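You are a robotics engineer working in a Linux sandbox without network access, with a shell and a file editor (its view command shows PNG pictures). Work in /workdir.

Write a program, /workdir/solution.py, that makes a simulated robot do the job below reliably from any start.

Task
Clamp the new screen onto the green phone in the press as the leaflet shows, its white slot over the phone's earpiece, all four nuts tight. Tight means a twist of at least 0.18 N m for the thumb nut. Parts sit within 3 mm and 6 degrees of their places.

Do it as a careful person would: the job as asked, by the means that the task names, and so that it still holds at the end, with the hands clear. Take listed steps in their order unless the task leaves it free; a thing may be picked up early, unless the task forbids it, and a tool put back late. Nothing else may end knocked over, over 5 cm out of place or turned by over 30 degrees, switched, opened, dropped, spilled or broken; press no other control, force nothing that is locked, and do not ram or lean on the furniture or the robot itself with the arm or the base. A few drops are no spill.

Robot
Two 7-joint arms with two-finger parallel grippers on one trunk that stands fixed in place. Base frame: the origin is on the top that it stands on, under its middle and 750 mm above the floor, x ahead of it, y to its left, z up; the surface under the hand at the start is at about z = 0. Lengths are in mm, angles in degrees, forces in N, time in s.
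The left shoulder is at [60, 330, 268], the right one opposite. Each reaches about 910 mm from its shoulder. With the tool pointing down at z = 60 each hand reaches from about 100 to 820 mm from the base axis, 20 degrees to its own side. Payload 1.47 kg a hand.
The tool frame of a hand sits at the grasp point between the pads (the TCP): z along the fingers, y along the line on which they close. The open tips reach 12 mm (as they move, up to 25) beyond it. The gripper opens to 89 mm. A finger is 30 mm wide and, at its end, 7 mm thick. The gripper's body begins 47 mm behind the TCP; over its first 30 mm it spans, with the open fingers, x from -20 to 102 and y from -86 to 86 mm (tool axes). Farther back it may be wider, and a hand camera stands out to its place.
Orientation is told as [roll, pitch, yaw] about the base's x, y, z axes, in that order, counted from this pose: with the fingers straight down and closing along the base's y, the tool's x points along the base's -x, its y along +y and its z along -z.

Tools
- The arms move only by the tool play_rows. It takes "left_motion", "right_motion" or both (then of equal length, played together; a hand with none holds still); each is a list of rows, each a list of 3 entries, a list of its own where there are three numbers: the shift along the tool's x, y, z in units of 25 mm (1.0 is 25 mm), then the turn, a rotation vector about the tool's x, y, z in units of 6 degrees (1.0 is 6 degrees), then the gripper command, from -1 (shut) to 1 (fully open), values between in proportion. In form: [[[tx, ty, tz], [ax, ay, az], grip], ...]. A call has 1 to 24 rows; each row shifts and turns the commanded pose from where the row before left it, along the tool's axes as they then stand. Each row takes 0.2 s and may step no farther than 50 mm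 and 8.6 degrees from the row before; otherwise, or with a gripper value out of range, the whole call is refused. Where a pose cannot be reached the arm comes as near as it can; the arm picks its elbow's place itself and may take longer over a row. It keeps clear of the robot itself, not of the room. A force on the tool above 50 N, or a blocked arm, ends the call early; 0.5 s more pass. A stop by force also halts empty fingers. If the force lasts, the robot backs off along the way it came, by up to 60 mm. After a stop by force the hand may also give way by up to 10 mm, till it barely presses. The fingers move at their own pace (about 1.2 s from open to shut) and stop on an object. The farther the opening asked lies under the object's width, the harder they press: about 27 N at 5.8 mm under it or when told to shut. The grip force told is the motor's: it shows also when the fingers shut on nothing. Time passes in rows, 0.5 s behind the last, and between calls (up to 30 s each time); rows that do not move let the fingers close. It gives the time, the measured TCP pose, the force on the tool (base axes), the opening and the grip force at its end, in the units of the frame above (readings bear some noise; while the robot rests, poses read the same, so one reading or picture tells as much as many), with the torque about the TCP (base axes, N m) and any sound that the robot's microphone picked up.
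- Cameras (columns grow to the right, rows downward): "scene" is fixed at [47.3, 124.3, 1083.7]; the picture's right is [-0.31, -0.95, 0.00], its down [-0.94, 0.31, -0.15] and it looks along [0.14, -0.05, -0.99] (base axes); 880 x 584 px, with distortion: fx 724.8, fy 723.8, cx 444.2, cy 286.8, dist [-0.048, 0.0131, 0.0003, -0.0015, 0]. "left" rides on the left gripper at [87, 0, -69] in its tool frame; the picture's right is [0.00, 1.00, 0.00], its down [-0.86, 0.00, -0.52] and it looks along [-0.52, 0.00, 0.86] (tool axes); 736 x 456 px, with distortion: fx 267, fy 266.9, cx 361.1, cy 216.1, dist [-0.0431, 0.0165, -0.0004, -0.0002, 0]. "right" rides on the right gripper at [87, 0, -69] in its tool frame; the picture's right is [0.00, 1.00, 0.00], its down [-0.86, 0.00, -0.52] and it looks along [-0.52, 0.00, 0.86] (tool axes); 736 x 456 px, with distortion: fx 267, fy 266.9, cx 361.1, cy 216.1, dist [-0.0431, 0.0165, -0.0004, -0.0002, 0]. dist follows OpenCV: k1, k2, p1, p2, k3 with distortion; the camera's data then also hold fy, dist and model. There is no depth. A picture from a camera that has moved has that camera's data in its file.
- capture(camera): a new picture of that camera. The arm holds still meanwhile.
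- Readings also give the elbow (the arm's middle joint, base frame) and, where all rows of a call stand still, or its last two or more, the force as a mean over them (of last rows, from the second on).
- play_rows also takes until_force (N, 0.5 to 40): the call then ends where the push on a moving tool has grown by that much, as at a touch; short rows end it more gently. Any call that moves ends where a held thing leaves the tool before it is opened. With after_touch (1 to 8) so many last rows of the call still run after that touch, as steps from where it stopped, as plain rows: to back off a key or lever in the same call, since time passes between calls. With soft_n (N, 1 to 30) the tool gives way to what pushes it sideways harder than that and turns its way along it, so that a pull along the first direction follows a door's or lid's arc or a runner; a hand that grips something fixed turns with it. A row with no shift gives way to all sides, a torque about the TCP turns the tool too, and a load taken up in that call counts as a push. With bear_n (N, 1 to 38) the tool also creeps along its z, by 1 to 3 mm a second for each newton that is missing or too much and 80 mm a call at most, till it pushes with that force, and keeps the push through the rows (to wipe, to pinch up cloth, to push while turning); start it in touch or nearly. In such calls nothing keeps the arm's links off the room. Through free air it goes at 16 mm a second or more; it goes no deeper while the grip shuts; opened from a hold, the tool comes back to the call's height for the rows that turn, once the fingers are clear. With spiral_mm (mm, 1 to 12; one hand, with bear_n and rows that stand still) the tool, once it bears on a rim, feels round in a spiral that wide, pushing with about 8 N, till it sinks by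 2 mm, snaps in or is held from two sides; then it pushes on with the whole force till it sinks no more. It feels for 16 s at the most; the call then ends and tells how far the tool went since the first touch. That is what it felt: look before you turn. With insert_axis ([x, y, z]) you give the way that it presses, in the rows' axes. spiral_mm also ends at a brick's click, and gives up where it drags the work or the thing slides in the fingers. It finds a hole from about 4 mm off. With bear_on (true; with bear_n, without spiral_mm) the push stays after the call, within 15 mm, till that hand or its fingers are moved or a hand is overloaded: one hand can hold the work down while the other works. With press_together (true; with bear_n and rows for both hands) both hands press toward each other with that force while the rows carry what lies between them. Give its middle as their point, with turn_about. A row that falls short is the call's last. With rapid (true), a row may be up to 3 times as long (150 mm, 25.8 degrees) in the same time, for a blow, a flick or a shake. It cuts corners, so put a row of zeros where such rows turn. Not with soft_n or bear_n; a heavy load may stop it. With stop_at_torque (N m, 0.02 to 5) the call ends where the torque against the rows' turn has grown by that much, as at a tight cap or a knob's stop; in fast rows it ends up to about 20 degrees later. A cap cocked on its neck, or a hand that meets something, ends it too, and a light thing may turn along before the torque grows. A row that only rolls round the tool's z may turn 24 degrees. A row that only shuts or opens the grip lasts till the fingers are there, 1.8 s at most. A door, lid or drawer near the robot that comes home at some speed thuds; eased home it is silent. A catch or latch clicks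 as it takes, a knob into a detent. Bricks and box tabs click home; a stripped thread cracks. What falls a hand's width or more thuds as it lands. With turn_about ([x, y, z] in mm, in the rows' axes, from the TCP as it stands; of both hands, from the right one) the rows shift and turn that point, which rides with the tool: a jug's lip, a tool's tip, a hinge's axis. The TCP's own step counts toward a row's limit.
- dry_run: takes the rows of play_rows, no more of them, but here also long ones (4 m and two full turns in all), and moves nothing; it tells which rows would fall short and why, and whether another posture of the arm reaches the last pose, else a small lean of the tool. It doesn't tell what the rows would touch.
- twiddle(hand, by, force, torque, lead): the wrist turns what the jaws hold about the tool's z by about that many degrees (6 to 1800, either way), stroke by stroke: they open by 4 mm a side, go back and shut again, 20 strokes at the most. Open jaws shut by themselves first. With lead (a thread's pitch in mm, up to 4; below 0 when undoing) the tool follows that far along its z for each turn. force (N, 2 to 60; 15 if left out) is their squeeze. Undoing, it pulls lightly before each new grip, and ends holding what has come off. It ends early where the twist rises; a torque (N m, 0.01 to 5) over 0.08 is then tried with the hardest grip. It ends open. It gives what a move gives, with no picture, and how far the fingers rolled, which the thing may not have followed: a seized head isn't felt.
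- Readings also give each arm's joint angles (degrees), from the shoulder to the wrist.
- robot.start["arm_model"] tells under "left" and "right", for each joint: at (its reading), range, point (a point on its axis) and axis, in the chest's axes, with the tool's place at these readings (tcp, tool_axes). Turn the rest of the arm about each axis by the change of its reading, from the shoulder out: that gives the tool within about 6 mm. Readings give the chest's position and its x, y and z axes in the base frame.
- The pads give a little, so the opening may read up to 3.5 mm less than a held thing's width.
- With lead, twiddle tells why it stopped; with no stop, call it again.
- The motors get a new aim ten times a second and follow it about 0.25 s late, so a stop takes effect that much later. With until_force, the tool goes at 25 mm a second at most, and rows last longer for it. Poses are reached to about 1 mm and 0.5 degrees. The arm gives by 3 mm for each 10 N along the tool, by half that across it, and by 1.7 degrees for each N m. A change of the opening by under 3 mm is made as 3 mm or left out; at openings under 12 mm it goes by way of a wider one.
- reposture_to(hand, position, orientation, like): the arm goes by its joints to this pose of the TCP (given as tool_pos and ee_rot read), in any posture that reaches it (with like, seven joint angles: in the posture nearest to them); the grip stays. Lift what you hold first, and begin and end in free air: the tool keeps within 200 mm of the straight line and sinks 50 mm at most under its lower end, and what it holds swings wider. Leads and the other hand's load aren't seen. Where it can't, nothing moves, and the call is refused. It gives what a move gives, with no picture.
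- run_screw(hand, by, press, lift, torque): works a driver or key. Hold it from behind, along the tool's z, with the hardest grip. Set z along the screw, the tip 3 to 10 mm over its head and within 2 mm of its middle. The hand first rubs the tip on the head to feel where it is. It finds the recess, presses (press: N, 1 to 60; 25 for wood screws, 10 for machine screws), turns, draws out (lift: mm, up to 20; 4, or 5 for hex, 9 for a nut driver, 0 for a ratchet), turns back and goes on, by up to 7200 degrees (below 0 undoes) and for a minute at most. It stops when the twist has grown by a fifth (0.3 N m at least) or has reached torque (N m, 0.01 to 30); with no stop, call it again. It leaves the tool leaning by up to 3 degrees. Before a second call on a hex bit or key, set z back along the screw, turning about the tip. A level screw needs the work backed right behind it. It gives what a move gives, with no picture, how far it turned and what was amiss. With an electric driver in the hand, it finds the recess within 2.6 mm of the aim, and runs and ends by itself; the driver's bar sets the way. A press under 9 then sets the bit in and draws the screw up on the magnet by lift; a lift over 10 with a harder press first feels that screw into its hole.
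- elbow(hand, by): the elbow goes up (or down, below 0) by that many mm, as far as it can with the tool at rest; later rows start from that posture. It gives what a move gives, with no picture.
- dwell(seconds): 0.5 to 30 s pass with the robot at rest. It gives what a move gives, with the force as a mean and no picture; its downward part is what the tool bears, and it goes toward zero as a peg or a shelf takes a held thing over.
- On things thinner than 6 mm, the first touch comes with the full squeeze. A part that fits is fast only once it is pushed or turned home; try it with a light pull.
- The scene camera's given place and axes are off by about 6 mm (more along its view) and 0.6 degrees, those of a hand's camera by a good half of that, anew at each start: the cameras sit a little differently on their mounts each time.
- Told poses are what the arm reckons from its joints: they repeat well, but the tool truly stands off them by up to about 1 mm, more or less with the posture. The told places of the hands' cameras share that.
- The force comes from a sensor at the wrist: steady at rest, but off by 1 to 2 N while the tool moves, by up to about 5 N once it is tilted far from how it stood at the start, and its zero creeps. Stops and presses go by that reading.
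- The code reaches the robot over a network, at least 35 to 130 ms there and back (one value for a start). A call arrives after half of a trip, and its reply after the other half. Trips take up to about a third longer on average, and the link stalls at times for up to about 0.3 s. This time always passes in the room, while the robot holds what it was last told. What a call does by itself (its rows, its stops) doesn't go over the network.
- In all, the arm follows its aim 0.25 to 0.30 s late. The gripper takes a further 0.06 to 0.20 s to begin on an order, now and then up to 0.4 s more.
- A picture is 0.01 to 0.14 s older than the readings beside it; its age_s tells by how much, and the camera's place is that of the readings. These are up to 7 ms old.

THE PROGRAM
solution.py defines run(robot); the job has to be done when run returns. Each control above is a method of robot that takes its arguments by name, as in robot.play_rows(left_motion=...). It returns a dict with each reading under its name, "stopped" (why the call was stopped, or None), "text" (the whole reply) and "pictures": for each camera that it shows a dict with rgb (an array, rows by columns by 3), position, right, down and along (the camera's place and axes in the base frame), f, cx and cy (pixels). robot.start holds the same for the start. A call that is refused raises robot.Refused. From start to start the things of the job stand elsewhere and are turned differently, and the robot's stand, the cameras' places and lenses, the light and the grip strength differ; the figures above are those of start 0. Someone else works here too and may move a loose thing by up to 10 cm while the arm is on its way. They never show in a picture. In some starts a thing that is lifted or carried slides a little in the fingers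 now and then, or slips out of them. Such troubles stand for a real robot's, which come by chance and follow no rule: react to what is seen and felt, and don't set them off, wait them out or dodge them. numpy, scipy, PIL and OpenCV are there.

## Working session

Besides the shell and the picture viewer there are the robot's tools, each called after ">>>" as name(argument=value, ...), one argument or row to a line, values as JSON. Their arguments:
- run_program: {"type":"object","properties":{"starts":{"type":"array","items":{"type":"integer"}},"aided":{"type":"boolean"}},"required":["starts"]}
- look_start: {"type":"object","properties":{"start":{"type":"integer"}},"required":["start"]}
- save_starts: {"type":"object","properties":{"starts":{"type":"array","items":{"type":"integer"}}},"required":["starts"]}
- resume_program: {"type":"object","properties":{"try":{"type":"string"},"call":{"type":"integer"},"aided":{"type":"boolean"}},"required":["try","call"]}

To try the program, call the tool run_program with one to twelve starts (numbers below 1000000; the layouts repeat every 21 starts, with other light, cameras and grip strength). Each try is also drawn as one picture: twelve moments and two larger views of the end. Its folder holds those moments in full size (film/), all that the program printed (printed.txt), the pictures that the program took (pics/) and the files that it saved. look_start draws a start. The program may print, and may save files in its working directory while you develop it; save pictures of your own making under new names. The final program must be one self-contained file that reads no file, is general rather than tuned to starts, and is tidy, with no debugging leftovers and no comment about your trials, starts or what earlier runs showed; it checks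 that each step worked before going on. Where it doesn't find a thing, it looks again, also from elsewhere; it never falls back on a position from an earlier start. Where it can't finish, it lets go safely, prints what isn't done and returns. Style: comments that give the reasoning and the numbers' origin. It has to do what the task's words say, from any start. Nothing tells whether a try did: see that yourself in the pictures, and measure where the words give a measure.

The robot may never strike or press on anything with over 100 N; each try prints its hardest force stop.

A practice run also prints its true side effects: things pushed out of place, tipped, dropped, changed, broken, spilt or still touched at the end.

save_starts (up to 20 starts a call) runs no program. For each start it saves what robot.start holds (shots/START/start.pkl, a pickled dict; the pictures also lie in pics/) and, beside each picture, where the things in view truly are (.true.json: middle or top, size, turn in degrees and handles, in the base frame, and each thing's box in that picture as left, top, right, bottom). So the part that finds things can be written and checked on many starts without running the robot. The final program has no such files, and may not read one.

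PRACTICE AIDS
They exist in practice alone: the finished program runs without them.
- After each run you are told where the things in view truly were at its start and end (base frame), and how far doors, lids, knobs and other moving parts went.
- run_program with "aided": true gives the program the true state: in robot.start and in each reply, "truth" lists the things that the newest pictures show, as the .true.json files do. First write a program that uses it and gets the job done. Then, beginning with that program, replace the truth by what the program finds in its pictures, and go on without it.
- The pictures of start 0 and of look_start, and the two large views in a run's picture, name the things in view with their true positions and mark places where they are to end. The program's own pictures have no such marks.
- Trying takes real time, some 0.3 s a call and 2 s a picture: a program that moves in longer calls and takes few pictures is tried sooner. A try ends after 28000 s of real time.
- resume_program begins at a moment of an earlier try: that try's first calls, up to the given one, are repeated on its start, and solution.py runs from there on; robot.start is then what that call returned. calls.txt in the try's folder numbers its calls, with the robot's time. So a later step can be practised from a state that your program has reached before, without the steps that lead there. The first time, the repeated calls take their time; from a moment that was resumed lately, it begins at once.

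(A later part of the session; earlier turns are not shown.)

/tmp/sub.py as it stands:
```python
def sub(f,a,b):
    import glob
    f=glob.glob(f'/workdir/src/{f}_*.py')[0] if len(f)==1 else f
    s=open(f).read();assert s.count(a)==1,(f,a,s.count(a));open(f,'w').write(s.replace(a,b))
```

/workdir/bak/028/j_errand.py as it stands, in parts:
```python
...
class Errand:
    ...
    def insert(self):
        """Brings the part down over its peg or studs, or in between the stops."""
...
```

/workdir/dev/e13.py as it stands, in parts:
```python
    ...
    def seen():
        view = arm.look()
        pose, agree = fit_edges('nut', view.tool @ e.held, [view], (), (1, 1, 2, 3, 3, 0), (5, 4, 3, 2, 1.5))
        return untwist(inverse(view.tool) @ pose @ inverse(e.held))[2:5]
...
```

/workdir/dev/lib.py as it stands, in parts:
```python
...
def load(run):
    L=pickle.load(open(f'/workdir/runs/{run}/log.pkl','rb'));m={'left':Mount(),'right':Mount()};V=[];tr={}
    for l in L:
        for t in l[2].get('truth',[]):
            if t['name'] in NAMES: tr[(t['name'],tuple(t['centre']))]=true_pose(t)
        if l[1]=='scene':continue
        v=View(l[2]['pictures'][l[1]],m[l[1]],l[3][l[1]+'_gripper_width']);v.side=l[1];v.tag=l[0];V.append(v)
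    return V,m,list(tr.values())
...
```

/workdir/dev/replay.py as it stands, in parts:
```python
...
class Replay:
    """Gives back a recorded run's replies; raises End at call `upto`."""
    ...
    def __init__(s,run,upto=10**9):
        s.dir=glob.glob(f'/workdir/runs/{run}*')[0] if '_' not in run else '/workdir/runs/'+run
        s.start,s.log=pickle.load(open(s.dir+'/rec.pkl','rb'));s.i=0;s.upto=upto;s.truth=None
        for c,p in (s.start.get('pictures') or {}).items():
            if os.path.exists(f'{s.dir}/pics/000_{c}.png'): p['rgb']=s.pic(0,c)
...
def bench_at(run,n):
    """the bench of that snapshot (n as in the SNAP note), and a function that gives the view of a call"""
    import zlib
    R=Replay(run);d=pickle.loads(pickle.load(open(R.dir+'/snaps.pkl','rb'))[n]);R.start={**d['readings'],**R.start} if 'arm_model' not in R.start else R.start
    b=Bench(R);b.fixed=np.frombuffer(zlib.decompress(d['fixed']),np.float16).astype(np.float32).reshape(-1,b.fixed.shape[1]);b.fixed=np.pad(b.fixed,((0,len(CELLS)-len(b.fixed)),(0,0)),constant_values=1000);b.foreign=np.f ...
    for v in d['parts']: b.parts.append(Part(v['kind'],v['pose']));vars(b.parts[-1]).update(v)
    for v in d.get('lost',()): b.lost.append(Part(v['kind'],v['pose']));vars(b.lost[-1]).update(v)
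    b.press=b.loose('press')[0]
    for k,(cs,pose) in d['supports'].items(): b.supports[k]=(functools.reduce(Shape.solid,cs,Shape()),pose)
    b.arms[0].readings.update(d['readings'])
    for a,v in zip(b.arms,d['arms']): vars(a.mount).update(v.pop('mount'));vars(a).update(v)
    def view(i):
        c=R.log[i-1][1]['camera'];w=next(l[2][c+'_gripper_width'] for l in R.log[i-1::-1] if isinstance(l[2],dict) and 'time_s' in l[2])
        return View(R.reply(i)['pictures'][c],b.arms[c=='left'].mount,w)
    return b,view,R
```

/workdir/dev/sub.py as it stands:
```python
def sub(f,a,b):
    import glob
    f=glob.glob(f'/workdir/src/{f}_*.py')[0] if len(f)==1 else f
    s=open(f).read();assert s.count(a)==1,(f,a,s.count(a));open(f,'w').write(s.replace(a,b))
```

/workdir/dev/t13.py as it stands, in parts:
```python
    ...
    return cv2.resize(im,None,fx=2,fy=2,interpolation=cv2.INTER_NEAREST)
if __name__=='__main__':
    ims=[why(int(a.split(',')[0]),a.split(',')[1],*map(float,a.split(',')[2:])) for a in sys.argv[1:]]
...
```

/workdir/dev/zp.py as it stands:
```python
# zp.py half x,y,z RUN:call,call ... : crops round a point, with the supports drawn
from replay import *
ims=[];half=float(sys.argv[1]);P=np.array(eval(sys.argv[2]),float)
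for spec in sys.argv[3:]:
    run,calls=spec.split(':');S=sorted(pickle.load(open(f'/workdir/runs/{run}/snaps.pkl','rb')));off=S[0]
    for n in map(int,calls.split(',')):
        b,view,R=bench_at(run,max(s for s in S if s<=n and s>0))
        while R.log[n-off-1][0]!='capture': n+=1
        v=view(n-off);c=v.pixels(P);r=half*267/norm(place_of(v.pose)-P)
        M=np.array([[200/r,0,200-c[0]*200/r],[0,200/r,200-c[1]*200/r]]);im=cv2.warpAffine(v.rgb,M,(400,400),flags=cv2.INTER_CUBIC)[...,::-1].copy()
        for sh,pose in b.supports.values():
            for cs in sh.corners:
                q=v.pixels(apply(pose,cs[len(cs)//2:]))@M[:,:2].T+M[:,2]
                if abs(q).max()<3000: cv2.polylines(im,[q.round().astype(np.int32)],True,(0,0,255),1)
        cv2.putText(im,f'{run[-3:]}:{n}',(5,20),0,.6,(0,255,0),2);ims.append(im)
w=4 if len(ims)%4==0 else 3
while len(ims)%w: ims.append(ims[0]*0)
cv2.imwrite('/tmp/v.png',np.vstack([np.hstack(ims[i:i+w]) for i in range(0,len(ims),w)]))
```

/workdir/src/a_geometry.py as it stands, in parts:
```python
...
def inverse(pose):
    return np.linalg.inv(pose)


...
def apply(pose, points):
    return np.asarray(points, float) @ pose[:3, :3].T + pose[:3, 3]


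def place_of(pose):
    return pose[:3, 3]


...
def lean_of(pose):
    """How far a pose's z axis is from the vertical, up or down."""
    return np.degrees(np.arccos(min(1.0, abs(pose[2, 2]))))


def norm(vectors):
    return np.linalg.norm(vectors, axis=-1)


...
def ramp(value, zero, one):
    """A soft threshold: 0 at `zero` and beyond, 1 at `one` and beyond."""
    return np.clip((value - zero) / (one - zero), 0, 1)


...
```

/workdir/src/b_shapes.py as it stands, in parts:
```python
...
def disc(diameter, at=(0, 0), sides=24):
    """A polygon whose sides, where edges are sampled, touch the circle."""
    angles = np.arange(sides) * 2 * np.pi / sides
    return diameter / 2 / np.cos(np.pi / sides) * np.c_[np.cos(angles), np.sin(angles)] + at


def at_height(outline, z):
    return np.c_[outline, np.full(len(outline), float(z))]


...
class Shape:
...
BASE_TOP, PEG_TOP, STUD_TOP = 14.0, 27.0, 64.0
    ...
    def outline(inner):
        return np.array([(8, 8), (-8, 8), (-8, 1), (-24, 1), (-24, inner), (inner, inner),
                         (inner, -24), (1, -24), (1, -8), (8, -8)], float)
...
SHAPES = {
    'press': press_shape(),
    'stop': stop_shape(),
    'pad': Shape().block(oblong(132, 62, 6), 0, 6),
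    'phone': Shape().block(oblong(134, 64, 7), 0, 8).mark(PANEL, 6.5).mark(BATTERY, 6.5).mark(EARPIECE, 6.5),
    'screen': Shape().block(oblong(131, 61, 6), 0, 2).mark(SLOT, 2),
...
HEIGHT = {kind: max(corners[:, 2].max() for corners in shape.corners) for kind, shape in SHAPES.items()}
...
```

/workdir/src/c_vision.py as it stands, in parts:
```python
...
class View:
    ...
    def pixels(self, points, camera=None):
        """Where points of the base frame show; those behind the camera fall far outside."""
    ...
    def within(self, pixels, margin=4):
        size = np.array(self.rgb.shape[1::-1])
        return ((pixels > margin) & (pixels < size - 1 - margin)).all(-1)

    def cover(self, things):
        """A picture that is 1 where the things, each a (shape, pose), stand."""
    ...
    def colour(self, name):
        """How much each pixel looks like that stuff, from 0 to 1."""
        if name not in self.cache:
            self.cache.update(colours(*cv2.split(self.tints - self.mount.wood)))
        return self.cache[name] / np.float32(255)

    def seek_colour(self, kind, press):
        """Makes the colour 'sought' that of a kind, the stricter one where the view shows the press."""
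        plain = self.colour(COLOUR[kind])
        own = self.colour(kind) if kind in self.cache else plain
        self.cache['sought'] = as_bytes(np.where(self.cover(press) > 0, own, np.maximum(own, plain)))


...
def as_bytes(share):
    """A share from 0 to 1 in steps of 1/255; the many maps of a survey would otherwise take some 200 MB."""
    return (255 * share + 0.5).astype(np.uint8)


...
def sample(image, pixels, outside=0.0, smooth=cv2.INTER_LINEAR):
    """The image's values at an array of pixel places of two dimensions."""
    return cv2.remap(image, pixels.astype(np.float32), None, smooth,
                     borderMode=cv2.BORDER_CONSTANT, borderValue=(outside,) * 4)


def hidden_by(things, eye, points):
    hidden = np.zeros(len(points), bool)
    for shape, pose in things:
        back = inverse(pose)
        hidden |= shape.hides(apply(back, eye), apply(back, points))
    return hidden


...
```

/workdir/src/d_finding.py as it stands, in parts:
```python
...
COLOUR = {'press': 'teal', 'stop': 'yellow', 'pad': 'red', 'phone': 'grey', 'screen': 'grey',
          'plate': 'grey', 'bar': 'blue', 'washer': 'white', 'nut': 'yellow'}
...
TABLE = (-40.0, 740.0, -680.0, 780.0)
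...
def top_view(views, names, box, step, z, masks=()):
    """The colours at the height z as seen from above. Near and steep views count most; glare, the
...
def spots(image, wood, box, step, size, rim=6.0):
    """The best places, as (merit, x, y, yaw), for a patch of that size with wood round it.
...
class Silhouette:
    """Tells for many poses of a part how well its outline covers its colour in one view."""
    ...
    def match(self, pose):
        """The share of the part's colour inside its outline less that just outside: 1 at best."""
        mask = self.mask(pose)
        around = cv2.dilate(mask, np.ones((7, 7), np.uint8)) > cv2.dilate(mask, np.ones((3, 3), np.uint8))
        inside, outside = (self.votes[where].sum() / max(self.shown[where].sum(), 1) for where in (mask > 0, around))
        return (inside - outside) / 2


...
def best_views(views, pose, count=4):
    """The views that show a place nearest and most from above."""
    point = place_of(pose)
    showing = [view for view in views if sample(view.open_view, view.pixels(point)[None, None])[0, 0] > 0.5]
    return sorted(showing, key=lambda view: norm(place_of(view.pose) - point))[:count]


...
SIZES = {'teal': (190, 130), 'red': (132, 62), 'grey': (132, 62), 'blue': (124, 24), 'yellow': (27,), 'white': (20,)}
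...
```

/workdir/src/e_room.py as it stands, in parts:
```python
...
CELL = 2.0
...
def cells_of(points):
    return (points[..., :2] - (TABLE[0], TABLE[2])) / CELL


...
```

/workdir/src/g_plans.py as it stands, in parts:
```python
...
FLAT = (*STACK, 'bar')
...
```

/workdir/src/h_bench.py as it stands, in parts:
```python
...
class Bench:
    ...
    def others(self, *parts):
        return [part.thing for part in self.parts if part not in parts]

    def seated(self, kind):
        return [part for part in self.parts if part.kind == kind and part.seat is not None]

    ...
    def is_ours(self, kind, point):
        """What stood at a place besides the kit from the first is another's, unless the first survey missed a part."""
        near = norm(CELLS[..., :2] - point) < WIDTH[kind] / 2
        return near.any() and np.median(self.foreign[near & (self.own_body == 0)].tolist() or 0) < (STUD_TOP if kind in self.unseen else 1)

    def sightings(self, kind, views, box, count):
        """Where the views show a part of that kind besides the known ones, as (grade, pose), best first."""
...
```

View /tmp/v.png

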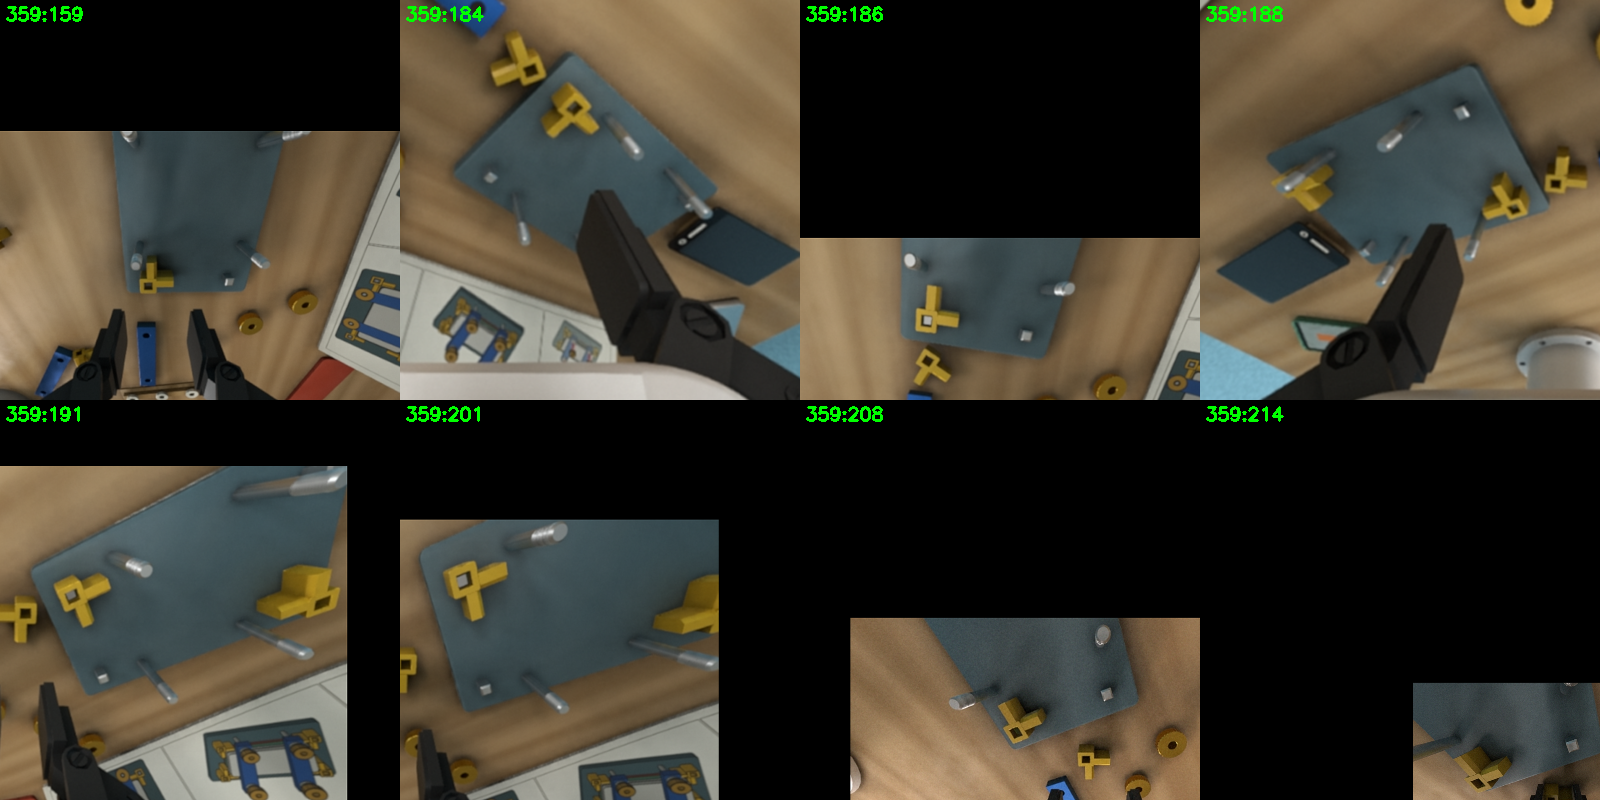

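```bash
cd /workdir/dev && export OMP_NUM_THREADS=1; cat > t80.py <<'E'
from replay import *
b,view,R=bench_at('061_start359',74)
print([(p.kind,place_of(p.pose),p.seat) for p in b.parts if p.kind=='stop'])
E
python3 t80.py; grep -n "^7[0-9] \|^8[01] " ../runs/061_start359/notes.txt | cut -c1-140; cd ..; grep -l "DROP washer" runs/*/notes.txt | tr '\n' ' '; echo; grep -H "REFOUND washer" runs/*/notes.txt | grep -v "358\|359" | sed 's/runs.//; s/.notes.txt//' | cut -c1-90 | head -50
```

```text
[('stop', array([388.98, 215.73,  14.  ]), 2), ('stop', array([216.22, 352.6 ,   0.  ]), None), ('stop', array([155.71, 286.82,   0.  ]), None)]
22:70 follow [0.01 1.0 0.29] 0.80 0
23:72 DROP stop 14 19 [226 145 57] []
24:74 SETBACK the stop slipped out of the fingers
25:74 SNAP 74
26:81 sightings [0.89 389 216 14.0 0.00] [0.77 155 286 0.00 0.00] [0.76 190 105 10.5 90]
27:81 REFOUND stop [389 216 14.0] 0.00 None 0.89 []
28:81 SNAP 81
29:81 PLAN stop left [216 353 0.00] None 5.0 15.0 15.0 [-58 -44 67 172 50 59 147]
runs/049_start300/notes.txt runs/049_start305/notes.txt runs/061_start353/notes.txt runs/061_start354/notes.txt runs/061_start357/notes.txt runs/061_start358/notes.txt runs/061_start359/notes.txt runs/061_start360/notes.txt runs/061_start361/notes.txt runs/061_start362/notes.txt runs/061_start363/notes.txt 
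035_start159:539 REFOUND washer [306 -267 0.00] 0.00 None 0.94 [[[307 -267 2.0] 0 0.00]]
037_start220:378 REFOUND washer [293 52 10.0] 0.00 None 0.84 []
037_start220:395 REFOUND washer [243 56 10.0] 0.00 None 0.87 []
037_start223:354 REFOUND washer [345 108 0.00] 0.00 None 0.90 []
049_start300:831 REFOUND washer [418 -92 0.00] 0.00 None 0.85 [[[419 -92 2.0] 180 0.00]]
049_start300:874 REFOUND washer [272 -35 0.00] 0.00 None 0.87 [[[273 -35 2.0] 0 0.00]]
049_start300:911 REFOUND washer [201 -4.9 0.00] 0.00 None 0.91 [[[201 -5.0 2.0] 0 0.00]]
049_start300:1017 REFOUND washer [199 84 0.00] 0.00 None 0.89 []
049_start305:659 REFOUND washer [365 -174 2.1] 6.7 None 0.76 [[[365 -174 4.0] 10 -1.0]]
049_start305:679 REFOUND washer [290 -63 0.00] 0.00 None 0.92 [[[290 -63 2.0] 0 0.00]]
049_start305:708 REFOUND washer [493 28 0.00] 0.00 None 0.89 [[[493 28 2.0] 180 0.00]]
049_start305:731 REFOUND washer [413 -25 0.00] 0.00 None 0.86 [[[413 -25 2.0] 0 0.00]]
049_start305:780 REFOUND washer [294 6.9 50] 0.00 2 0.79 [[[294 6.0 52] 0 50]]
049_start305:800 REFOUND washer [182 92 0.00] 0.00 None 0.88 [[[182 91 2.0] 0 0.00]]
049_start305:849 REFOUND washer [363 -175 1.5] 12.3 None 0.81 [[[363 -174 4.0] 10 -1.0]]
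049_start305:873 REFOUND washer [363 -175 1.9] 14.6 None 0.78 [[[363 -174 4.0] 10 -1.0]]
049_start305:890 REFOUND washer [363 -175 2.0] 14.6 None 0.79 [[[363 -174 4.0] 10 -1.0]]
049_start305:915 REFOUND washer [362 -176 1.1] 11.9 None 0.79 [[[362 -175 4.0] 11 -1.0]]
049_start305:921 REFOUND washer [362 -176 1.5] 14.5 None 0.76 [[[362 -175 4.0] 11 -1.0]]
049_start305:939 REFOUND washer [362 -176 2.0] 13.0 None 0.76 [[[362 -175 4.0] 11 -1.0]]
049_start305:964 REFOUND washer [362 -176 1.9] 15.4 None 0.80 [[[362 -175 4.0] 11 -1.0]]
049_start305:989 REFOUND washer [362 -176 1.8] 12.7 None 0.80 [[[362 -175 4.0] 11 -1.0]]
049_start305:1014 REFOUND washer [362 -176 2.1] 14.4 None 0.79 [[[362 -175 4.0] 11 -1.0]]
049_start305:1031 REFOUND washer [362 -176 2.2] 16.0 None 0.79 [[[362 -175 4.0] 11 -1.0]]
050_start305:849 REFOUND washer [365 -176 1.6] 16.0 None 0.78 [[[364 -175 4.0] 11 -1.0]]
056_start325:370 REFOUND washer [422 137 0.00] 0.00 None 0.86 []
060_start352:409 REFOUND washer [417 44 9.6] 93 None 0.77 []
060_start352:487 REFOUND washer [410 121 0.00] 0.00 None 0.84 []
061_start353:485 REFOUND washer [292 149 0.00] 0.00 None 0.83 []
061_start354:576 REFOUND washer [279 190 0.00] 0.00 None 0.85 []
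061_start354:643 REFOUND washer [306 411 50] 0.00 None 0.76 []
061_start357:468 REFOUND washer [339 -25 0.00] 0.00 None 0.85 []
061_start360:518 REFOUND washer [285 129 0.00] 0.00 None 0.86 []
061_start361:656 REFOUND washer [344 420 59] 60 None 0.86 []
061_start361:667 REFOUND washer [317 302 0.00] 0.00 None 0.93 []
061_start361:686 REFOUND washer [300 298 0.00] 0.00 None 0.82 []
061_start361:734 REFOUND washer [330 342 14.0] 0.00 None 0.92 []
061_start361:761 REFOUND washer [330 342 14.0] 0.00 None 0.85 []
061_start361:767 REFOUND washer [330 341 14.0] 0.00 None 0.84 []
061_start361:773 REFOUND washer [330 341 14.0] 0.00 None 0.85 []
061_start361:779 REFOUND washer [330 342 14.0] 0.00 None 0.84 []
061_start361:785 REFOUND washer [330 342 14.0] 0.00 None 0.81 []
061_start361:791 REFOUND washer [330 341 14.0] 0.00 None 0.82 []
061_start361:797 REFOUND washer [330 342 14.0] 0.00 None 0.84 []
061_start361:858 REFOUND washer [305 342 9.5] 63 None 0.77 []
061_start361:912 REFOUND washer [101 -291 16.0] 74 None 0.59 []
061_start361:919 REFOUND washer [217 -337 7.8] 123 None 0.69 []
061_start362:654 REFOUND washer [362 349 42] 43 None 0.90 []
061_start362:660 REFOUND washer [355 316 45] 64 None 0.54 []
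061_start362:674 REFOUND washer [278 140 0.00] 0.00 None 0.92 []
```

```bash
cd /workdir/dev && export OMP_NUM_THREADS=1; cat > cases.py <<'E'
from replay import *
def cases(pattern='061_start*'):
    """(run, call, kind, snap, capture calls, survey?, recorded best, refound?)"""
    out=[]
    for d in sorted(glob.glob('/workdir/runs/'+pattern)):
        if not os.path.exists(d+'/notes.txt') or not os.path.exists(d+'/snaps.pkl'): continue
        run=os.path.basename(d);L=[l.split() for l in open(d+'/notes.txt')];R=None
        for i,w in enumerate(L):
            if len(w)>2 and w[1]=='SNAP': snap,at=int(w[2]),int(w[0])
            if len(w)>2 and w[1]=='sightings':
                R=R or Replay(run);S=pickle.loads(pickle.load(open(d+'/snaps.pkl','rb'))[snap]);m=int(w[0])
                nxt=next((x for x in L[i+1:] if len(x)>2 and (x[1]=='REFOUND' or 'nowhere' in x)),None)
                kind=S['lost'][-1]['kind'] if S.get('lost') else nxt and (nxt[2] if nxt[1]=='REFOUND' else nxt[3])
                caps=[k for k in range(at+1,m+1) if R.log[k-1][0]=='capture'];at=m
                if kind and caps: out.append((run,m,kind,snap,caps,len(caps)>6,' '.join(w[2:7]),L[i+1][1]=='REFOUND'))
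    return out
def setup(c):
    run,m,kind,snap,caps,survey=c[:6]
    b,view,R=bench_at(run,snap);vs=[view(k) for k in (caps if survey else caps[-3:])]
    p=np.mean([place_of(v.tool) for v in vs],0)
    return b,vs,(TABLE if survey else np.repeat(p[:2],2)+(-170,170,-170,170)),(10 if survey else 5)
if __name__=='__main__':
    C=cases('0[56]*_start*')+cases('049*');pickle.dump(C,open('cases.pkl','wb'))
    print(collections.Counter(c[2] for c in C))
    for run in sorted({c[0] for c in C if c[2]=='washer'}): print(run,' '.join('%d%s%s'%(c[1],'S'*c[5],'*'*c[7]) for c in C if c[0]==run and c[2]=='washer'))
E
python3 cases.py; sed -n '/^797 REF/,$p' ../runs/061_start361/notes.txt | grep -v SNAP | cut -c1-130 | head -20
```

```text
797 REFOUND washer [330 342 14.0] 0.00 None 0.84 []
802 DRAG washer [330 342 18.0] [-72 -19.4 0.00] 0.00 -6.3 []
803 dragged [266 326 35] [-0.60 -0.80 1.2] [] []
812 sightings [0.59 334 427 48 81] [0.43 320 407 43 56] [0.37 389 312 46 -51]
818 sightings [0.39 406 319 42 -54] [0.34 351 427 47 60] [0.34 326 412 47 60]
843 sightings [0.50 324 406 48 81] [0.47 89 282 10.0 0.00] [0.45 401 322 43 58]
852 sightings [0.47 391 321 47 60] [0.42 344 423 45 65] [0.41 354 428 47 60]
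858 sightings [0.77 305 342 9.5 63] [0.46 329 409 47 60] [0.36 387 310 46 -52]
858 REFOUND washer [305 342 9.5] 63 None 0.77 []
858 SETBACK no hand can take the washer
864 sightings [0.61 390 306 39 50] [0.42 392 317 43 51] [0.39 329 409 47 60]
870 sightings [0.49 323 408 43 55] [0.42 415 327 41 66] [0.37 386 312 47 60]
894 sightings [0.67 119 -347 8.8 64] [0.65 92 -286 10.1 90] [0.56 98 -291 10.1 90]
906 sightings [0.56 220 -429 12.5 70] [0.52 106 -366 10.1 90] [0.43 306 378 58 0.00]
912 sightings [0.59 101 -291 16.0 74] [0.55 219 -413 20 90] [0.51 67 -388 10.0 0.00]
912 REFOUND washer [101 -291 16.0] 74 None 0.59 []
912 SETBACK the washer can be neither grasped nor slid clear
912 SETBACK no hand can take the washer
919 sightings [0.69 217 -337 7.8 -57] [0.38 99 -288 10.1 90] [0.38 81 -276 10.0 0.00]
919 REFOUND washer [217 -337 7.8] 123 None 0.69 []Traceback (most recent call last):
  File "/workdir/dev/cases.py", line 23, in <module>
    C=cases('0[56]*_start*')+cases('049*');pickle.dump(C,open('cases.pkl','wb'))
      ~~~~~^^^^^^^^^^^^^^^^^
  File "/workdir/dev/cases.py", line 14, in cases
    caps=[k for k in range(at+1,m+1) if R.log[k-1][0]=='capture'];at=m
                                        ~~~~~^^^^^
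IndexError: list index out of range
```

```bash
cd /workdir/dev && export OMP_NUM_THREADS=1; sed -i 's/run=os.path.basename(d);L=\[l.split() for l in open(d+.\/notes.txt.)\];R=None/&\n        if L[0][0]!="0": continue/' cases.py; python3 cases.py; cd ..; python3 dev/zp.py 130 220,-380,10 061_start358:575,577,579 061_start361:915,917,919
```

```text
Counter({'washer': 221, 'stop': 99, 'bar': 55, 'nut': 47, 'screen': 21, 'pad': 15, 'phone': 12, 'plate': 9})
049_start300 831* 874* 911* 1017*
049_start305 659* 679* 702 708* 731* 780* 800* 849* 873* 890* 915* 921* 939* 964* 989* 1014* 1031*
056_start325 370*
060_start352 409* 487*
061_start353 485*
061_start354 576* 643*
061_start357 468*
061_start358 430* 492 498* 513 523 547S 556 562 571 579* 590 604* 614 626 654S 666 681* 699 709* 717 725* 744* 751 760* 768 774* 784 799* 810*
061_start359 716 722 747S 755 765* 771 777* 791 797* 803* 818 824* 830 854S 860 866 882 888 894 918S 929 939 945 969S 977 993 999 1005 1029S 1035 1047 1053 1059 1083S 1094 1102 1108* 1114 1120 1144S 1153 1159 1165 1171* 1185 1191 1215S 1226 1235 1241 1247* 1253 1279S 1285* 1299 1305* 1311* 1326 1332 1356S 1362 1371* 1377 1383 1407S 1416 1424 1433 1462S 1472 1480*
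061_start360 518*
061_start361 656* 667* 686* 734* 761* 767* 773* 779* 785* 791* 797* 812 818 843S 852 858* 864 870 894S 906 912* 919*
061_start362 654* 660* 674*
061_start363 570* 612 618 640S 646 652 661 672 694* 758S 764 770 778 786 808S 822 830* 846 856* 879 889* 900 912* 935 945* 959* 984 994* 1004* 1013* 1026 1051S 1057 1067 1079 1101S 1107 1115 1121 1143S 1156 1164 1170* 1176 1182 1202S 1212 1219 1225 1239 1259S 1268 1276 1282 1294 1300 1322S 1335 1343 1349 1355 1365 1375 1397S 1403 1407 1419
```

View /tmp/v.png

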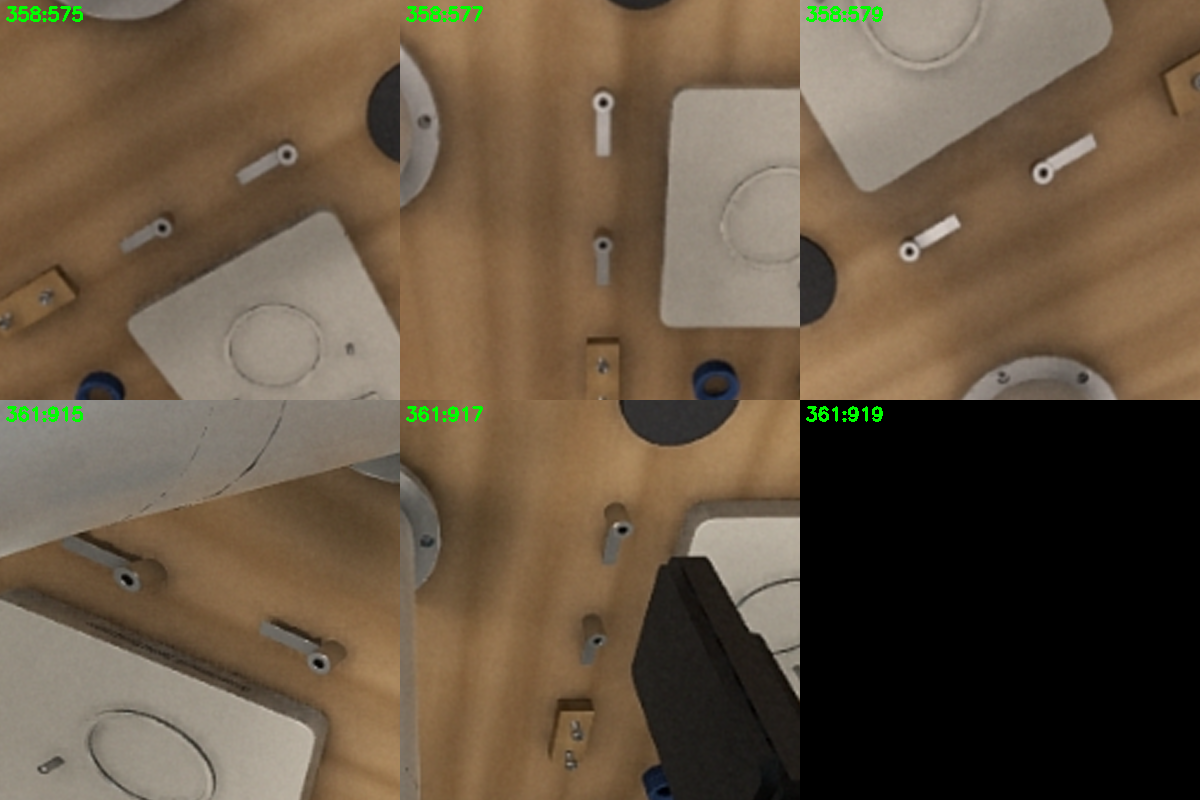

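```bash
cd /workdir && export OMP_NUM_THREADS=1; cat > /tmp/ed.py <<'E'
import sys; sys.path.insert(0,'dev')
from sub import sub
sub('c', """        plain = self.colour(COLOUR[kind])
        own = self.colour(kind) if kind in self.cache else plain
        self.cache['sought'] = as_bytes(np.where(self.cover(press) > 0, own, np.maximum(own, plain)))""",
"""        plain = self.colour(COLOUR[kind])
        own = self.colour(kind) if kind in self.cache else plain
        self.cache['sought'] = as_bytes(np.where(self.cover(press) > 0, own, np.maximum(own, plain)))""")
sub('c', """        'plate': neutral * (1 - dark),
""", """        'plate': neutral * (1 - dark),
        # In shade, or standing on its edge, a washer is darker than the wood.
        'washer': neutral * (1 - dark),
""")
E
python3 /tmp/ed.py; cd dev; cat > t81.py <<'E'
from cases import *
C=pickle.load(open('cases.pkl','rb'))
sel=[('061_start358',513,(245,203,10)),('061_start358',579,(222,-340,10)),('061_start359',716,(321,330,16)),('061_start361',858,(305,342,10)),('061_start363',612,(207,-26,10)),('061_start362',654,(362,349,42))]
rows=[]
for run,m,t in sel:
    c=next(c for c in C if c[:2]==(run,m));b,vs,box,n=setup(c);row=[]
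    press=[p.thing for p in b.parts if p is b.press or p.seat is not None]
    for v in vs[:3]:
        v.seek_colour('washer',press);cx=v.pixels(np.array(t,float));r=45*267/norm(place_of(v.pose)-t)
        M=np.array([[90/r,0,90-cx[0]*90/r],[0,90/r,90-cx[1]*90/r]])
        row+=[cv2.warpAffine(v.rgb,M,(180,180),flags=cv2.INTER_CUBIC)[...,::-1],cv2.warpAffine(np.dstack([u8(v.colour('sought'))]*2+[u8(v.colour('white'))]),M,(180,180))]
    i,j=cells_of(np.array(t,float)).round().astype(int)
    row.append(cv2.resize(np.dstack([np.clip((b.foreign[i-45:i+45,j-45:j+45]>0)*80+b.foreign[i-45:i+45,j-45:j+45],0,255).astype(np.uint8)]*3),(180,180),interpolation=0))
    rows.append(np.hstack(row))
cv2.imwrite('/tmp/v.png',np.vstack(rows))
E
python3 t81.py
```

```text
(no output)
```

View /tmp/v.png

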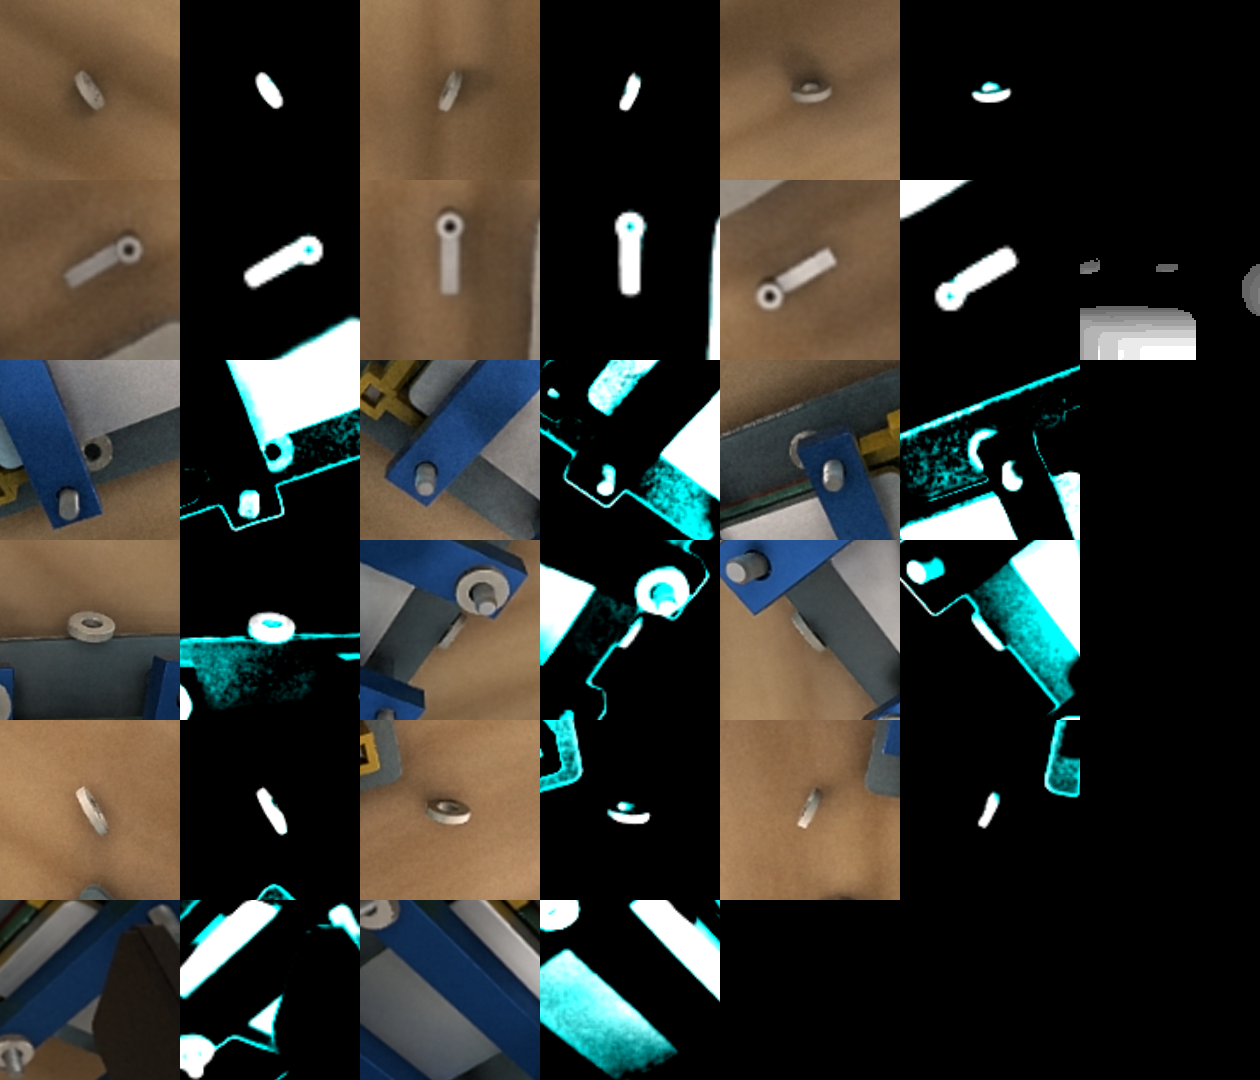

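```bash
cd /workdir && export OMP_NUM_THREADS=1; cat > /tmp/ed.py <<'E'
import sys; sys.path.insert(0,'dev')
from sub import sub
sub('c', """        # In shade, or standing on its edge, a washer is darker than the wood.
        'washer': neutral * (1 - dark),
""", "")
E
python3 /tmp/ed.py; cd dev; cat > t82.py <<'E'
from cases import *
C=pickle.load(open('cases.pkl','rb'))
for run,m,t in [('061_start359',716,(321,330,18)),('061_start359',755,(321,330,18)),('061_start359',797,(321,330,18)),('061_start361',734,(330,342,18)),('061_start361',761,(330,342,18))]:
    c=next(c for c in C if c[:2]==(run,m));b,vs,box,n=setup(c)
    print(run,m,'in press',apply(inverse(b.press.pose),np.array(t,float)))
    for v in vs:
        tt=v.tints-v.mount.wood;red,blue,br=cv2.split(tt)
        w=v.colour('wood');br=br-cv2.blur(w*br,(101,101))/(cv2.blur(w,(101,101))+0.05)
        out=[]
        for d in (14.5,28):
            P=at_height(disc(d),t[2])+(t[0],t[1],0);ok=~hidden_by([v.hand,*b.others()],place_of(v.pose),P)&v.within(v.pixels(P))
            if ok.sum()>2: px=v.pixels(P[ok])[None];out.append('%d r%.2f b%.2f br%.2f'%(ok.sum(),*(np.median(sample(np.ascontiguousarray(a,np.float32),px)) for a in (red,blue,br))))
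        print('   ',out)
E
python3 t82.py
```

```text
061_start359 716 in press [27.36 44.37 18.  ]
    ['14 r-0.41 b0.48 br-0.11', '9 r-0.83 b0.81 br-1.28']
    ['4 r-0.79 b0.83 br-1.03']
    ['13 r-0.79 b0.75 br-0.85']
061_start359 755 in press [27.36 44.37 18.  ]
    ['24 r-0.41 b0.51 br0.20', '20 r-0.81 b0.75 br-1.12']
    ['14 r-0.40 b0.52 br0.22', '9 r-0.75 b0.78 br-0.80']
    ['12 r-0.43 b0.56 br0.23', '10 r-0.91 b0.83 br-1.00']
061_start359 797 in press [27.36 44.37 18.  ]
    ['24 r-0.43 b0.48 br0.02', '20 r-0.84 b0.75 br-1.25']
    ['12 r-0.43 b0.52 br-0.41', '10 r-0.94 b0.83 br-1.32']
    ['14 r-0.42 b0.49 br0.05', '10 r-0.78 b0.77 br-1.01']
061_start361 734 in press [-2.65 46.78 18.  ]
    ['24 r-0.39 b0.52 br0.70', '24 r-0.67 b0.74 br-0.68']
    ['13 r-0.39 b0.54 br0.48', '13 r-0.70 b0.74 br-0.85']
    ['24 r-0.39 b0.52 br0.62', '24 r-0.75 b0.75 br-1.05']
061_start361 761 in press [-2.89 47.34 18.  ]
    ['24 r-0.39 b0.49 br0.69', '24 r-0.74 b0.77 br-1.00']
    ['24 r-0.38 b0.51 br0.55', '22 r-0.66 b0.74 br-0.72']
    ['24 r-0.43 b0.51 br-0.15', '24 r-0.65 b0.72 br-1.46']
```

```bash
cd /workdir && export OMP_NUM_THREADS=1; cat > /tmp/ed.py <<'E'
import sys; sys.path.insert(0,'dev')
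from sub import sub
sub('c', """        'plate': neutral * (1 - dark),
""", """        'plate': neutral * (1 - dark),
        # In the shade of the bars a washer is no brighter than the wood.
        'washer': grey * ramp(red, -0.65, -0.5) * ramp(bright, -0.9, -0.4),
""")
sub('d', """    \"\"\"How far a fit's agreement is to be believed, from 0 to 1. Not at all if the part would be all but
    hidden, if it would lie inside the table or the press, if its face looks wrong, or if edges show that
    it would hide: the bare phone has the screen's outline.\"\"\"
    points = apply(pose, SHAPES[kind].edges[:, :3])
""", """    \"\"\"How far a fit's agreement is to be believed, from 0 to 1. Not at all if it has only found a known part again,
    if the part would be all but hidden, if it would lie inside the table or the press, if its face looks wrong, or
    if edges show that it would hide: the bare phone has the screen's outline.\"\"\"
    points, middle = apply(pose, SHAPES[kind].edges[:, :3]), (0, 0, HEIGHT[kind] / 2)
    if any(shape is SHAPES[kind] and norm(apply(place, middle) - apply(pose, middle)) < 0.75 * HEIGHT[kind] for shape, place in others):
        return 0.0
""")
sub('h', """        alike = [part.thing for part in self.parts if COLOUR[part.kind] == name and (part.seat is None or name != 'grey')]
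""", """        alike = [part.thing for part in self.parts if COLOUR[part.kind] == name and (part.seat is None or name != 'grey')
                 or (part.kind, kind) == ('plate', 'washer')]
""")
sub('h', """        top = top_view(views, ['sought'], box, CELL, ground + HEIGHT[kind] / 2, alike)['sought']
        places = [spot for spot in spots(top, 1 - top, box, CELL, SIZES[name]) if self.is_ours(kind, spot[1:3])][:count]
        if kind in FLAT:
            # One that hangs on the studs, or stands on its edge against them, shows best at half their height.
            top = top_view(views, ['sought'], box, CELL, 35.0, alike)['sought']
            places += [spot for spot in spots(top, 1 - top, box, CELL, (SIZES[name][0], 16))
                       if norm(spot[1:3] - place_of(self.press.pose)[:2]) < 130][:1]
""", """
        def patches(z, size, masks):
            top = top_view(views, ['sought'], box, CELL, z, masks)['sought']
            return [spot for spot in spots(top, 1 - top, box, CELL, size) if self.is_ours(kind, spot[1:3])]

        def at_press(found):
            return [spot for spot in found if norm(spot[1:3] - place_of(self.press.pose)[:2]) < 130]

        places = patches(ground + HEIGHT[kind] / 2, SIZES[name], alike)[:count]
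        if kind in FLAT:
            # One that hangs on the studs, or stands on its edge against them, shows best at half their height.
            places += at_press(patches(35.0, (SIZES[name][0], 16), alike))[:1]
        if kind == 'washer':
            # It may come to rest on its edge, where only its rim is bright, or get in under a bar.
            places += patches(ground + 15, (18, 7), alike)[:count]
            places += at_press(patches(BASE_TOP + 3, SIZES[name], alike + [bar.thing for bar in self.seated('bar')]))[:1]
""")
E
python3 /tmp/ed.py; cd dev; cat > t83.py <<'E'
from cases import *
import time
C=pickle.load(open('cases.pkl','rb'))
T={'061_start358':[(492,(245,203,10)),(513,),(523,),(547,),(579,),(604,),(654,),(681,)],'061_start359':[(716,(321,330,16)),(722,),(747,),(755,),(777,),(797,),(824,)],
'061_start361':[(656,(344,420,59)),(734,(330,342,16)),(812,(305,342,10)),(843,),(858,),(864,),(894,),(912,),(919,)],'061_start363':[(612,(207,-26,10)),(618,),(640,),(646,),(758,),(830,)],
'061_start362':[(654,(278,140,2)),(660,),(674,)],'060_start352':[(409,(417,44,10)),(487,(410,121,2))],'061_start354':[(576,(279,190,2)),(643,(306,411,52))],
'049_start305':[(659,(365,-174,4)),(780,(294,6,52)),(849,(363,-174,4))],'056_start325':[(370,(422,137,2))]}
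jobs=[]
for run,l in T.items():
    for e in l:
        t=e[1] if len(e)>1 else t;jobs.append((run,e[0],t))
for run,m,t in jobs[int(sys.argv[1])::2]:
    c=next(c for c in C if c[:2]==(run,m));b,vs,box,n=setup(c);t0=time.time()
    F=b.sightings('washer',vs,box,n);out=[];seen=[]
    alike=[p.thing for p in b.parts if p.kind in('washer','plate')]
    for g,p in F:
        d=norm(apply(p,(0,0,2))-t)
        if g>0.3 and (d<12 and not any(s<12 for s in seen) or d>=12 and sum(s>=12 for s in seen)<2):
            seen.append(d);ms=[Silhouette(v,'washer','sought',p,alike).match(p) for v in best_views(vs,p)]
            out.append('%s g%.2f m%.2f/%.2f %s L%.0f'%('TRUE d%.0f'%d if d<12 else '-',g,np.mean(ms),max(ms),'' if d<12 else place_of(p).round(),lean_of(p)))
    inbox=box[0]<t[0]<box[1] and box[2]<t[1]<box[3]
    print(run[-3:],m,'S'*c[5],'' if inbox else 'out','%.0fs'%(time.time()-t0),' | '.join(out),flush=True)
E
(python3 t83.py 0 > /tmp/o0 2>&1 & python3 t83.py 1 > /tmp/o1 2>&1; wait); sort /tmp/o0 /tmp/o1 | sed 's/\.\]/]/g; s/\. / /g'
```

```text
305 659   10s - g0.86 m0.33/0.33 [239  51  22] L46 | TRUE d1 g0.74 m0.78/0.79  L7 | - g0.60 m-0.10/0.03 [529 -43  12] L55
305 780   14s TRUE d1 g0.81 m0.79/0.93  L0 | - g0.44 m0.13/0.26 [288 146   9] L60 | - g0.44 m0.13/0.26 [288 146   9] L60
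305 849   3s - g0.87 m0.39/0.39 [519   0  12] L41 | - g0.87 m0.38/0.38 [520 -59  12] L41 | TRUE d1 g0.81 m0.81/0.84  L11
325 370   9s TRUE d0 g0.86 m0.78/0.80  L0 | - g0.53 m0.25/0.25 [403 337  60] L90 | - g0.53 m0.40/0.40 [395 328  70] L89
352 409   8s TRUE d2 g0.76 m0.61/0.79  L90 | - g0.59 m0.00/0.00 [368 266  67] L30 | - g0.59 m0.46/0.52 [523 124  10] L90
352 487   9s TRUE d0 g0.84 m0.76/0.77  L0 | - g0.53 m0.08/0.46 [521 148  17] L79 | - g0.52 m0.10/0.50 [517 150  17] L79
354 576   8s TRUE d0 g0.85 m0.77/0.78  L0 | - g0.60 m0.44/0.44 [248 415  60] L90 | - g0.55 m0.43/0.43 [248 401  74] L90
354 643   9s - g0.35 m0.20/0.23 [115 312  10] L0 | - g0.34 m0.25/0.30 [112 321   9] L20
358 492   5s TRUE d2 g0.63 m0.11/0.18  L74 | - g0.41 m0.14/0.14 [111 343  10] L0 | - g0.39 m-0.02/0.45 [380 320  54] L44
358 513   7s TRUE d0 g0.75 m0.68/0.80  L90 | - g0.70 m0.26/0.26 [295 344  70] L46 | - g0.36 m0.13/0.14 [121 331  20] L90
358 523   6s - g0.58 m0.37/0.37 [234 203   5] L45 | - g0.55 m0.33/0.35 [517 230  10] L58 | TRUE d3 g0.54 m0.09/0.09  L90
358 547 S  19s - g0.76 m0.66/0.67 [335 -63  10] L90 | - g0.74 m0.64/0.66 [336 -68  10] L90 | TRUE d5 g0.73 m0.60/0.67  L72
358 579  out 7s - g0.61 m0.48/0.68 [ 223 -323   20] L90 | - g0.60 m0.49/0.69 [ 219 -322   20] L90
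358 604  out 5s - g0.72 m0.81/0.81 [ 213 -347   18] L62 | - g0.70 m0.81/0.81 [ 217 -347   19] L62
358 654 S  18s TRUE d3 g0.79 m0.58/0.63  L70 | - g0.78 m0.57/0.61 [333 -75  10] L90 | - g0.74 m0.52/0.65 [308 -47  20] L90
358 681  out 5s - g0.56 m0.75/0.76 [ 221 -431   10] L90 | - g0.55 m0.78/0.79 [ 225 -342   10] L90
359 716   8s - g0.37 m0.23/0.29 [323 339  59] L60 | - g0.31 m0.18/0.20 [319 343  57] L0
359 722   11s TRUE d0 g0.85 m0.54/0.70  L0 | - g0.59 m0.14/0.14 [323 365  43] L90 | - g0.41 m0.24/0.52 [413 328  55] L27
359 747 S  21s TRUE d8 g0.75 m0.32/0.67  L60 | - g0.72 m0.59/0.65 [ 333 -167   20] L90 | - g0.72 m0.60/0.65 [ 331 -164   20] L90
359 755   12s TRUE d1 g0.77 m0.62/0.77  L0 | - g0.65 m0.02/0.02 [322 351  60] L81 | - g0.46 m0.41/0.66 [324 347  59] L60
359 777   9s - g0.65 m0.36/0.42 [390 231  40] L49 | - g0.41 m0.36/0.36 [515 475  20] L90
359 797   10s TRUE d0 g0.83 m0.52/0.69  L0 | - g0.71 m-0.17/-0.17 [526 186  22] L51 | - g0.66 m0.13/0.13 [317 349  60] L90
359 824   7s - g0.62 m0.35/0.60 [401 250  55] L27 | - g0.36 m0.30/0.51 [524 195  20] L90
361 656   9s - g0.86 m0.70/0.80 [317 302   0] L0 | - g0.86 m0.70/0.80 [317 302   0] L0
361 734   10s TRUE d0 g0.90 m0.76/0.78  L0
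361 812   12s TRUE d1 g0.80 m0.72/0.82  L71 | - g0.35 m0.15/0.16 [ 86 283  10] L90 | - g0.33 m0.16/0.18 [113 324  10] L0
361 843 S  23s - g0.77 m0.67/0.69 [335 -66  10] L90 | - g0.75 m0.64/0.67 [306 -49  10] L90 | TRUE d0 g0.73 m0.61/0.82  L81
361 858   6s TRUE d1 g0.82 m0.62/0.82  L69 | - g0.55 m0.27/0.27 [530 193   0] L0 | - g0.50 m0.33/0.33 [513 169  20] L90
361 864   8s TRUE d1 g0.78 m0.73/0.84  L71
361 894 S  22s TRUE d1 g0.77 m0.66/0.81  L81 | - g0.74 m0.62/0.67 [281 -73  18] L81 | - g0.74 m0.60/0.66 [338 -74  20] L90
361 912  out 8s - g0.66 m-0.04/0.01 [ 218 -336   10] L90 | - g0.65 m-0.04/0.02 [ 218 -335   10] L90
361 919  out 6s - g0.72 m-0.19/-0.16 [ 213 -334    7] L56 | - g0.71 m-0.19/-0.15 [ 213 -336    7] L55
362 654   5s TRUE d0 g0.86 m0.78/0.81  L0 | - g0.78 m0.38/0.38 [288 373  24] L76 | - g0.31 m0.10/0.10 [293 394  24] L81
362 660  out 6s - g0.42 m0.43/0.51 [519 254  15] L68 | - g0.40 m0.46/0.53 [523 271  16] L69
362 674   6s TRUE d0 g0.93 m0.77/0.81  L0 | - g0.48 m0.50/0.50 [317 349  74] L81
363 612   12s TRUE d2 g0.74 m0.63/0.80  L89 | - g0.47 m0.09/0.35 [262  34  60] L81 | - g0.40 m0.29/0.58 [378 -13   9] L60
363 618   10s TRUE d4 g0.73 m0.34/0.34  L81 | - g0.59 m0.17/0.30 [253  11  33] L51
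363 640 S  23s TRUE d2 g0.75 m0.56/0.63  L60 | - g0.70 m0.49/0.65 [ 339 -373   20] L90 | - g0.66 m0.55/0.69 [ 286 -359   10] L90
363 646   5s TRUE d2 g0.55 m0.24/0.56  L81
363 758 S  19s - g0.87 m0.56/0.62 [ 297 -520    6] L43 | - g0.84 m0.53/0.57 [ 304 -515   11] L43 | TRUE d2 g0.71 m0.63/0.75  L81
363 830  out 5s - g0.53 m0.32/0.44 [ 302 -348   16] L64 | - g0.49 m0.41/0.54 [ 333 -369    7] L87
```

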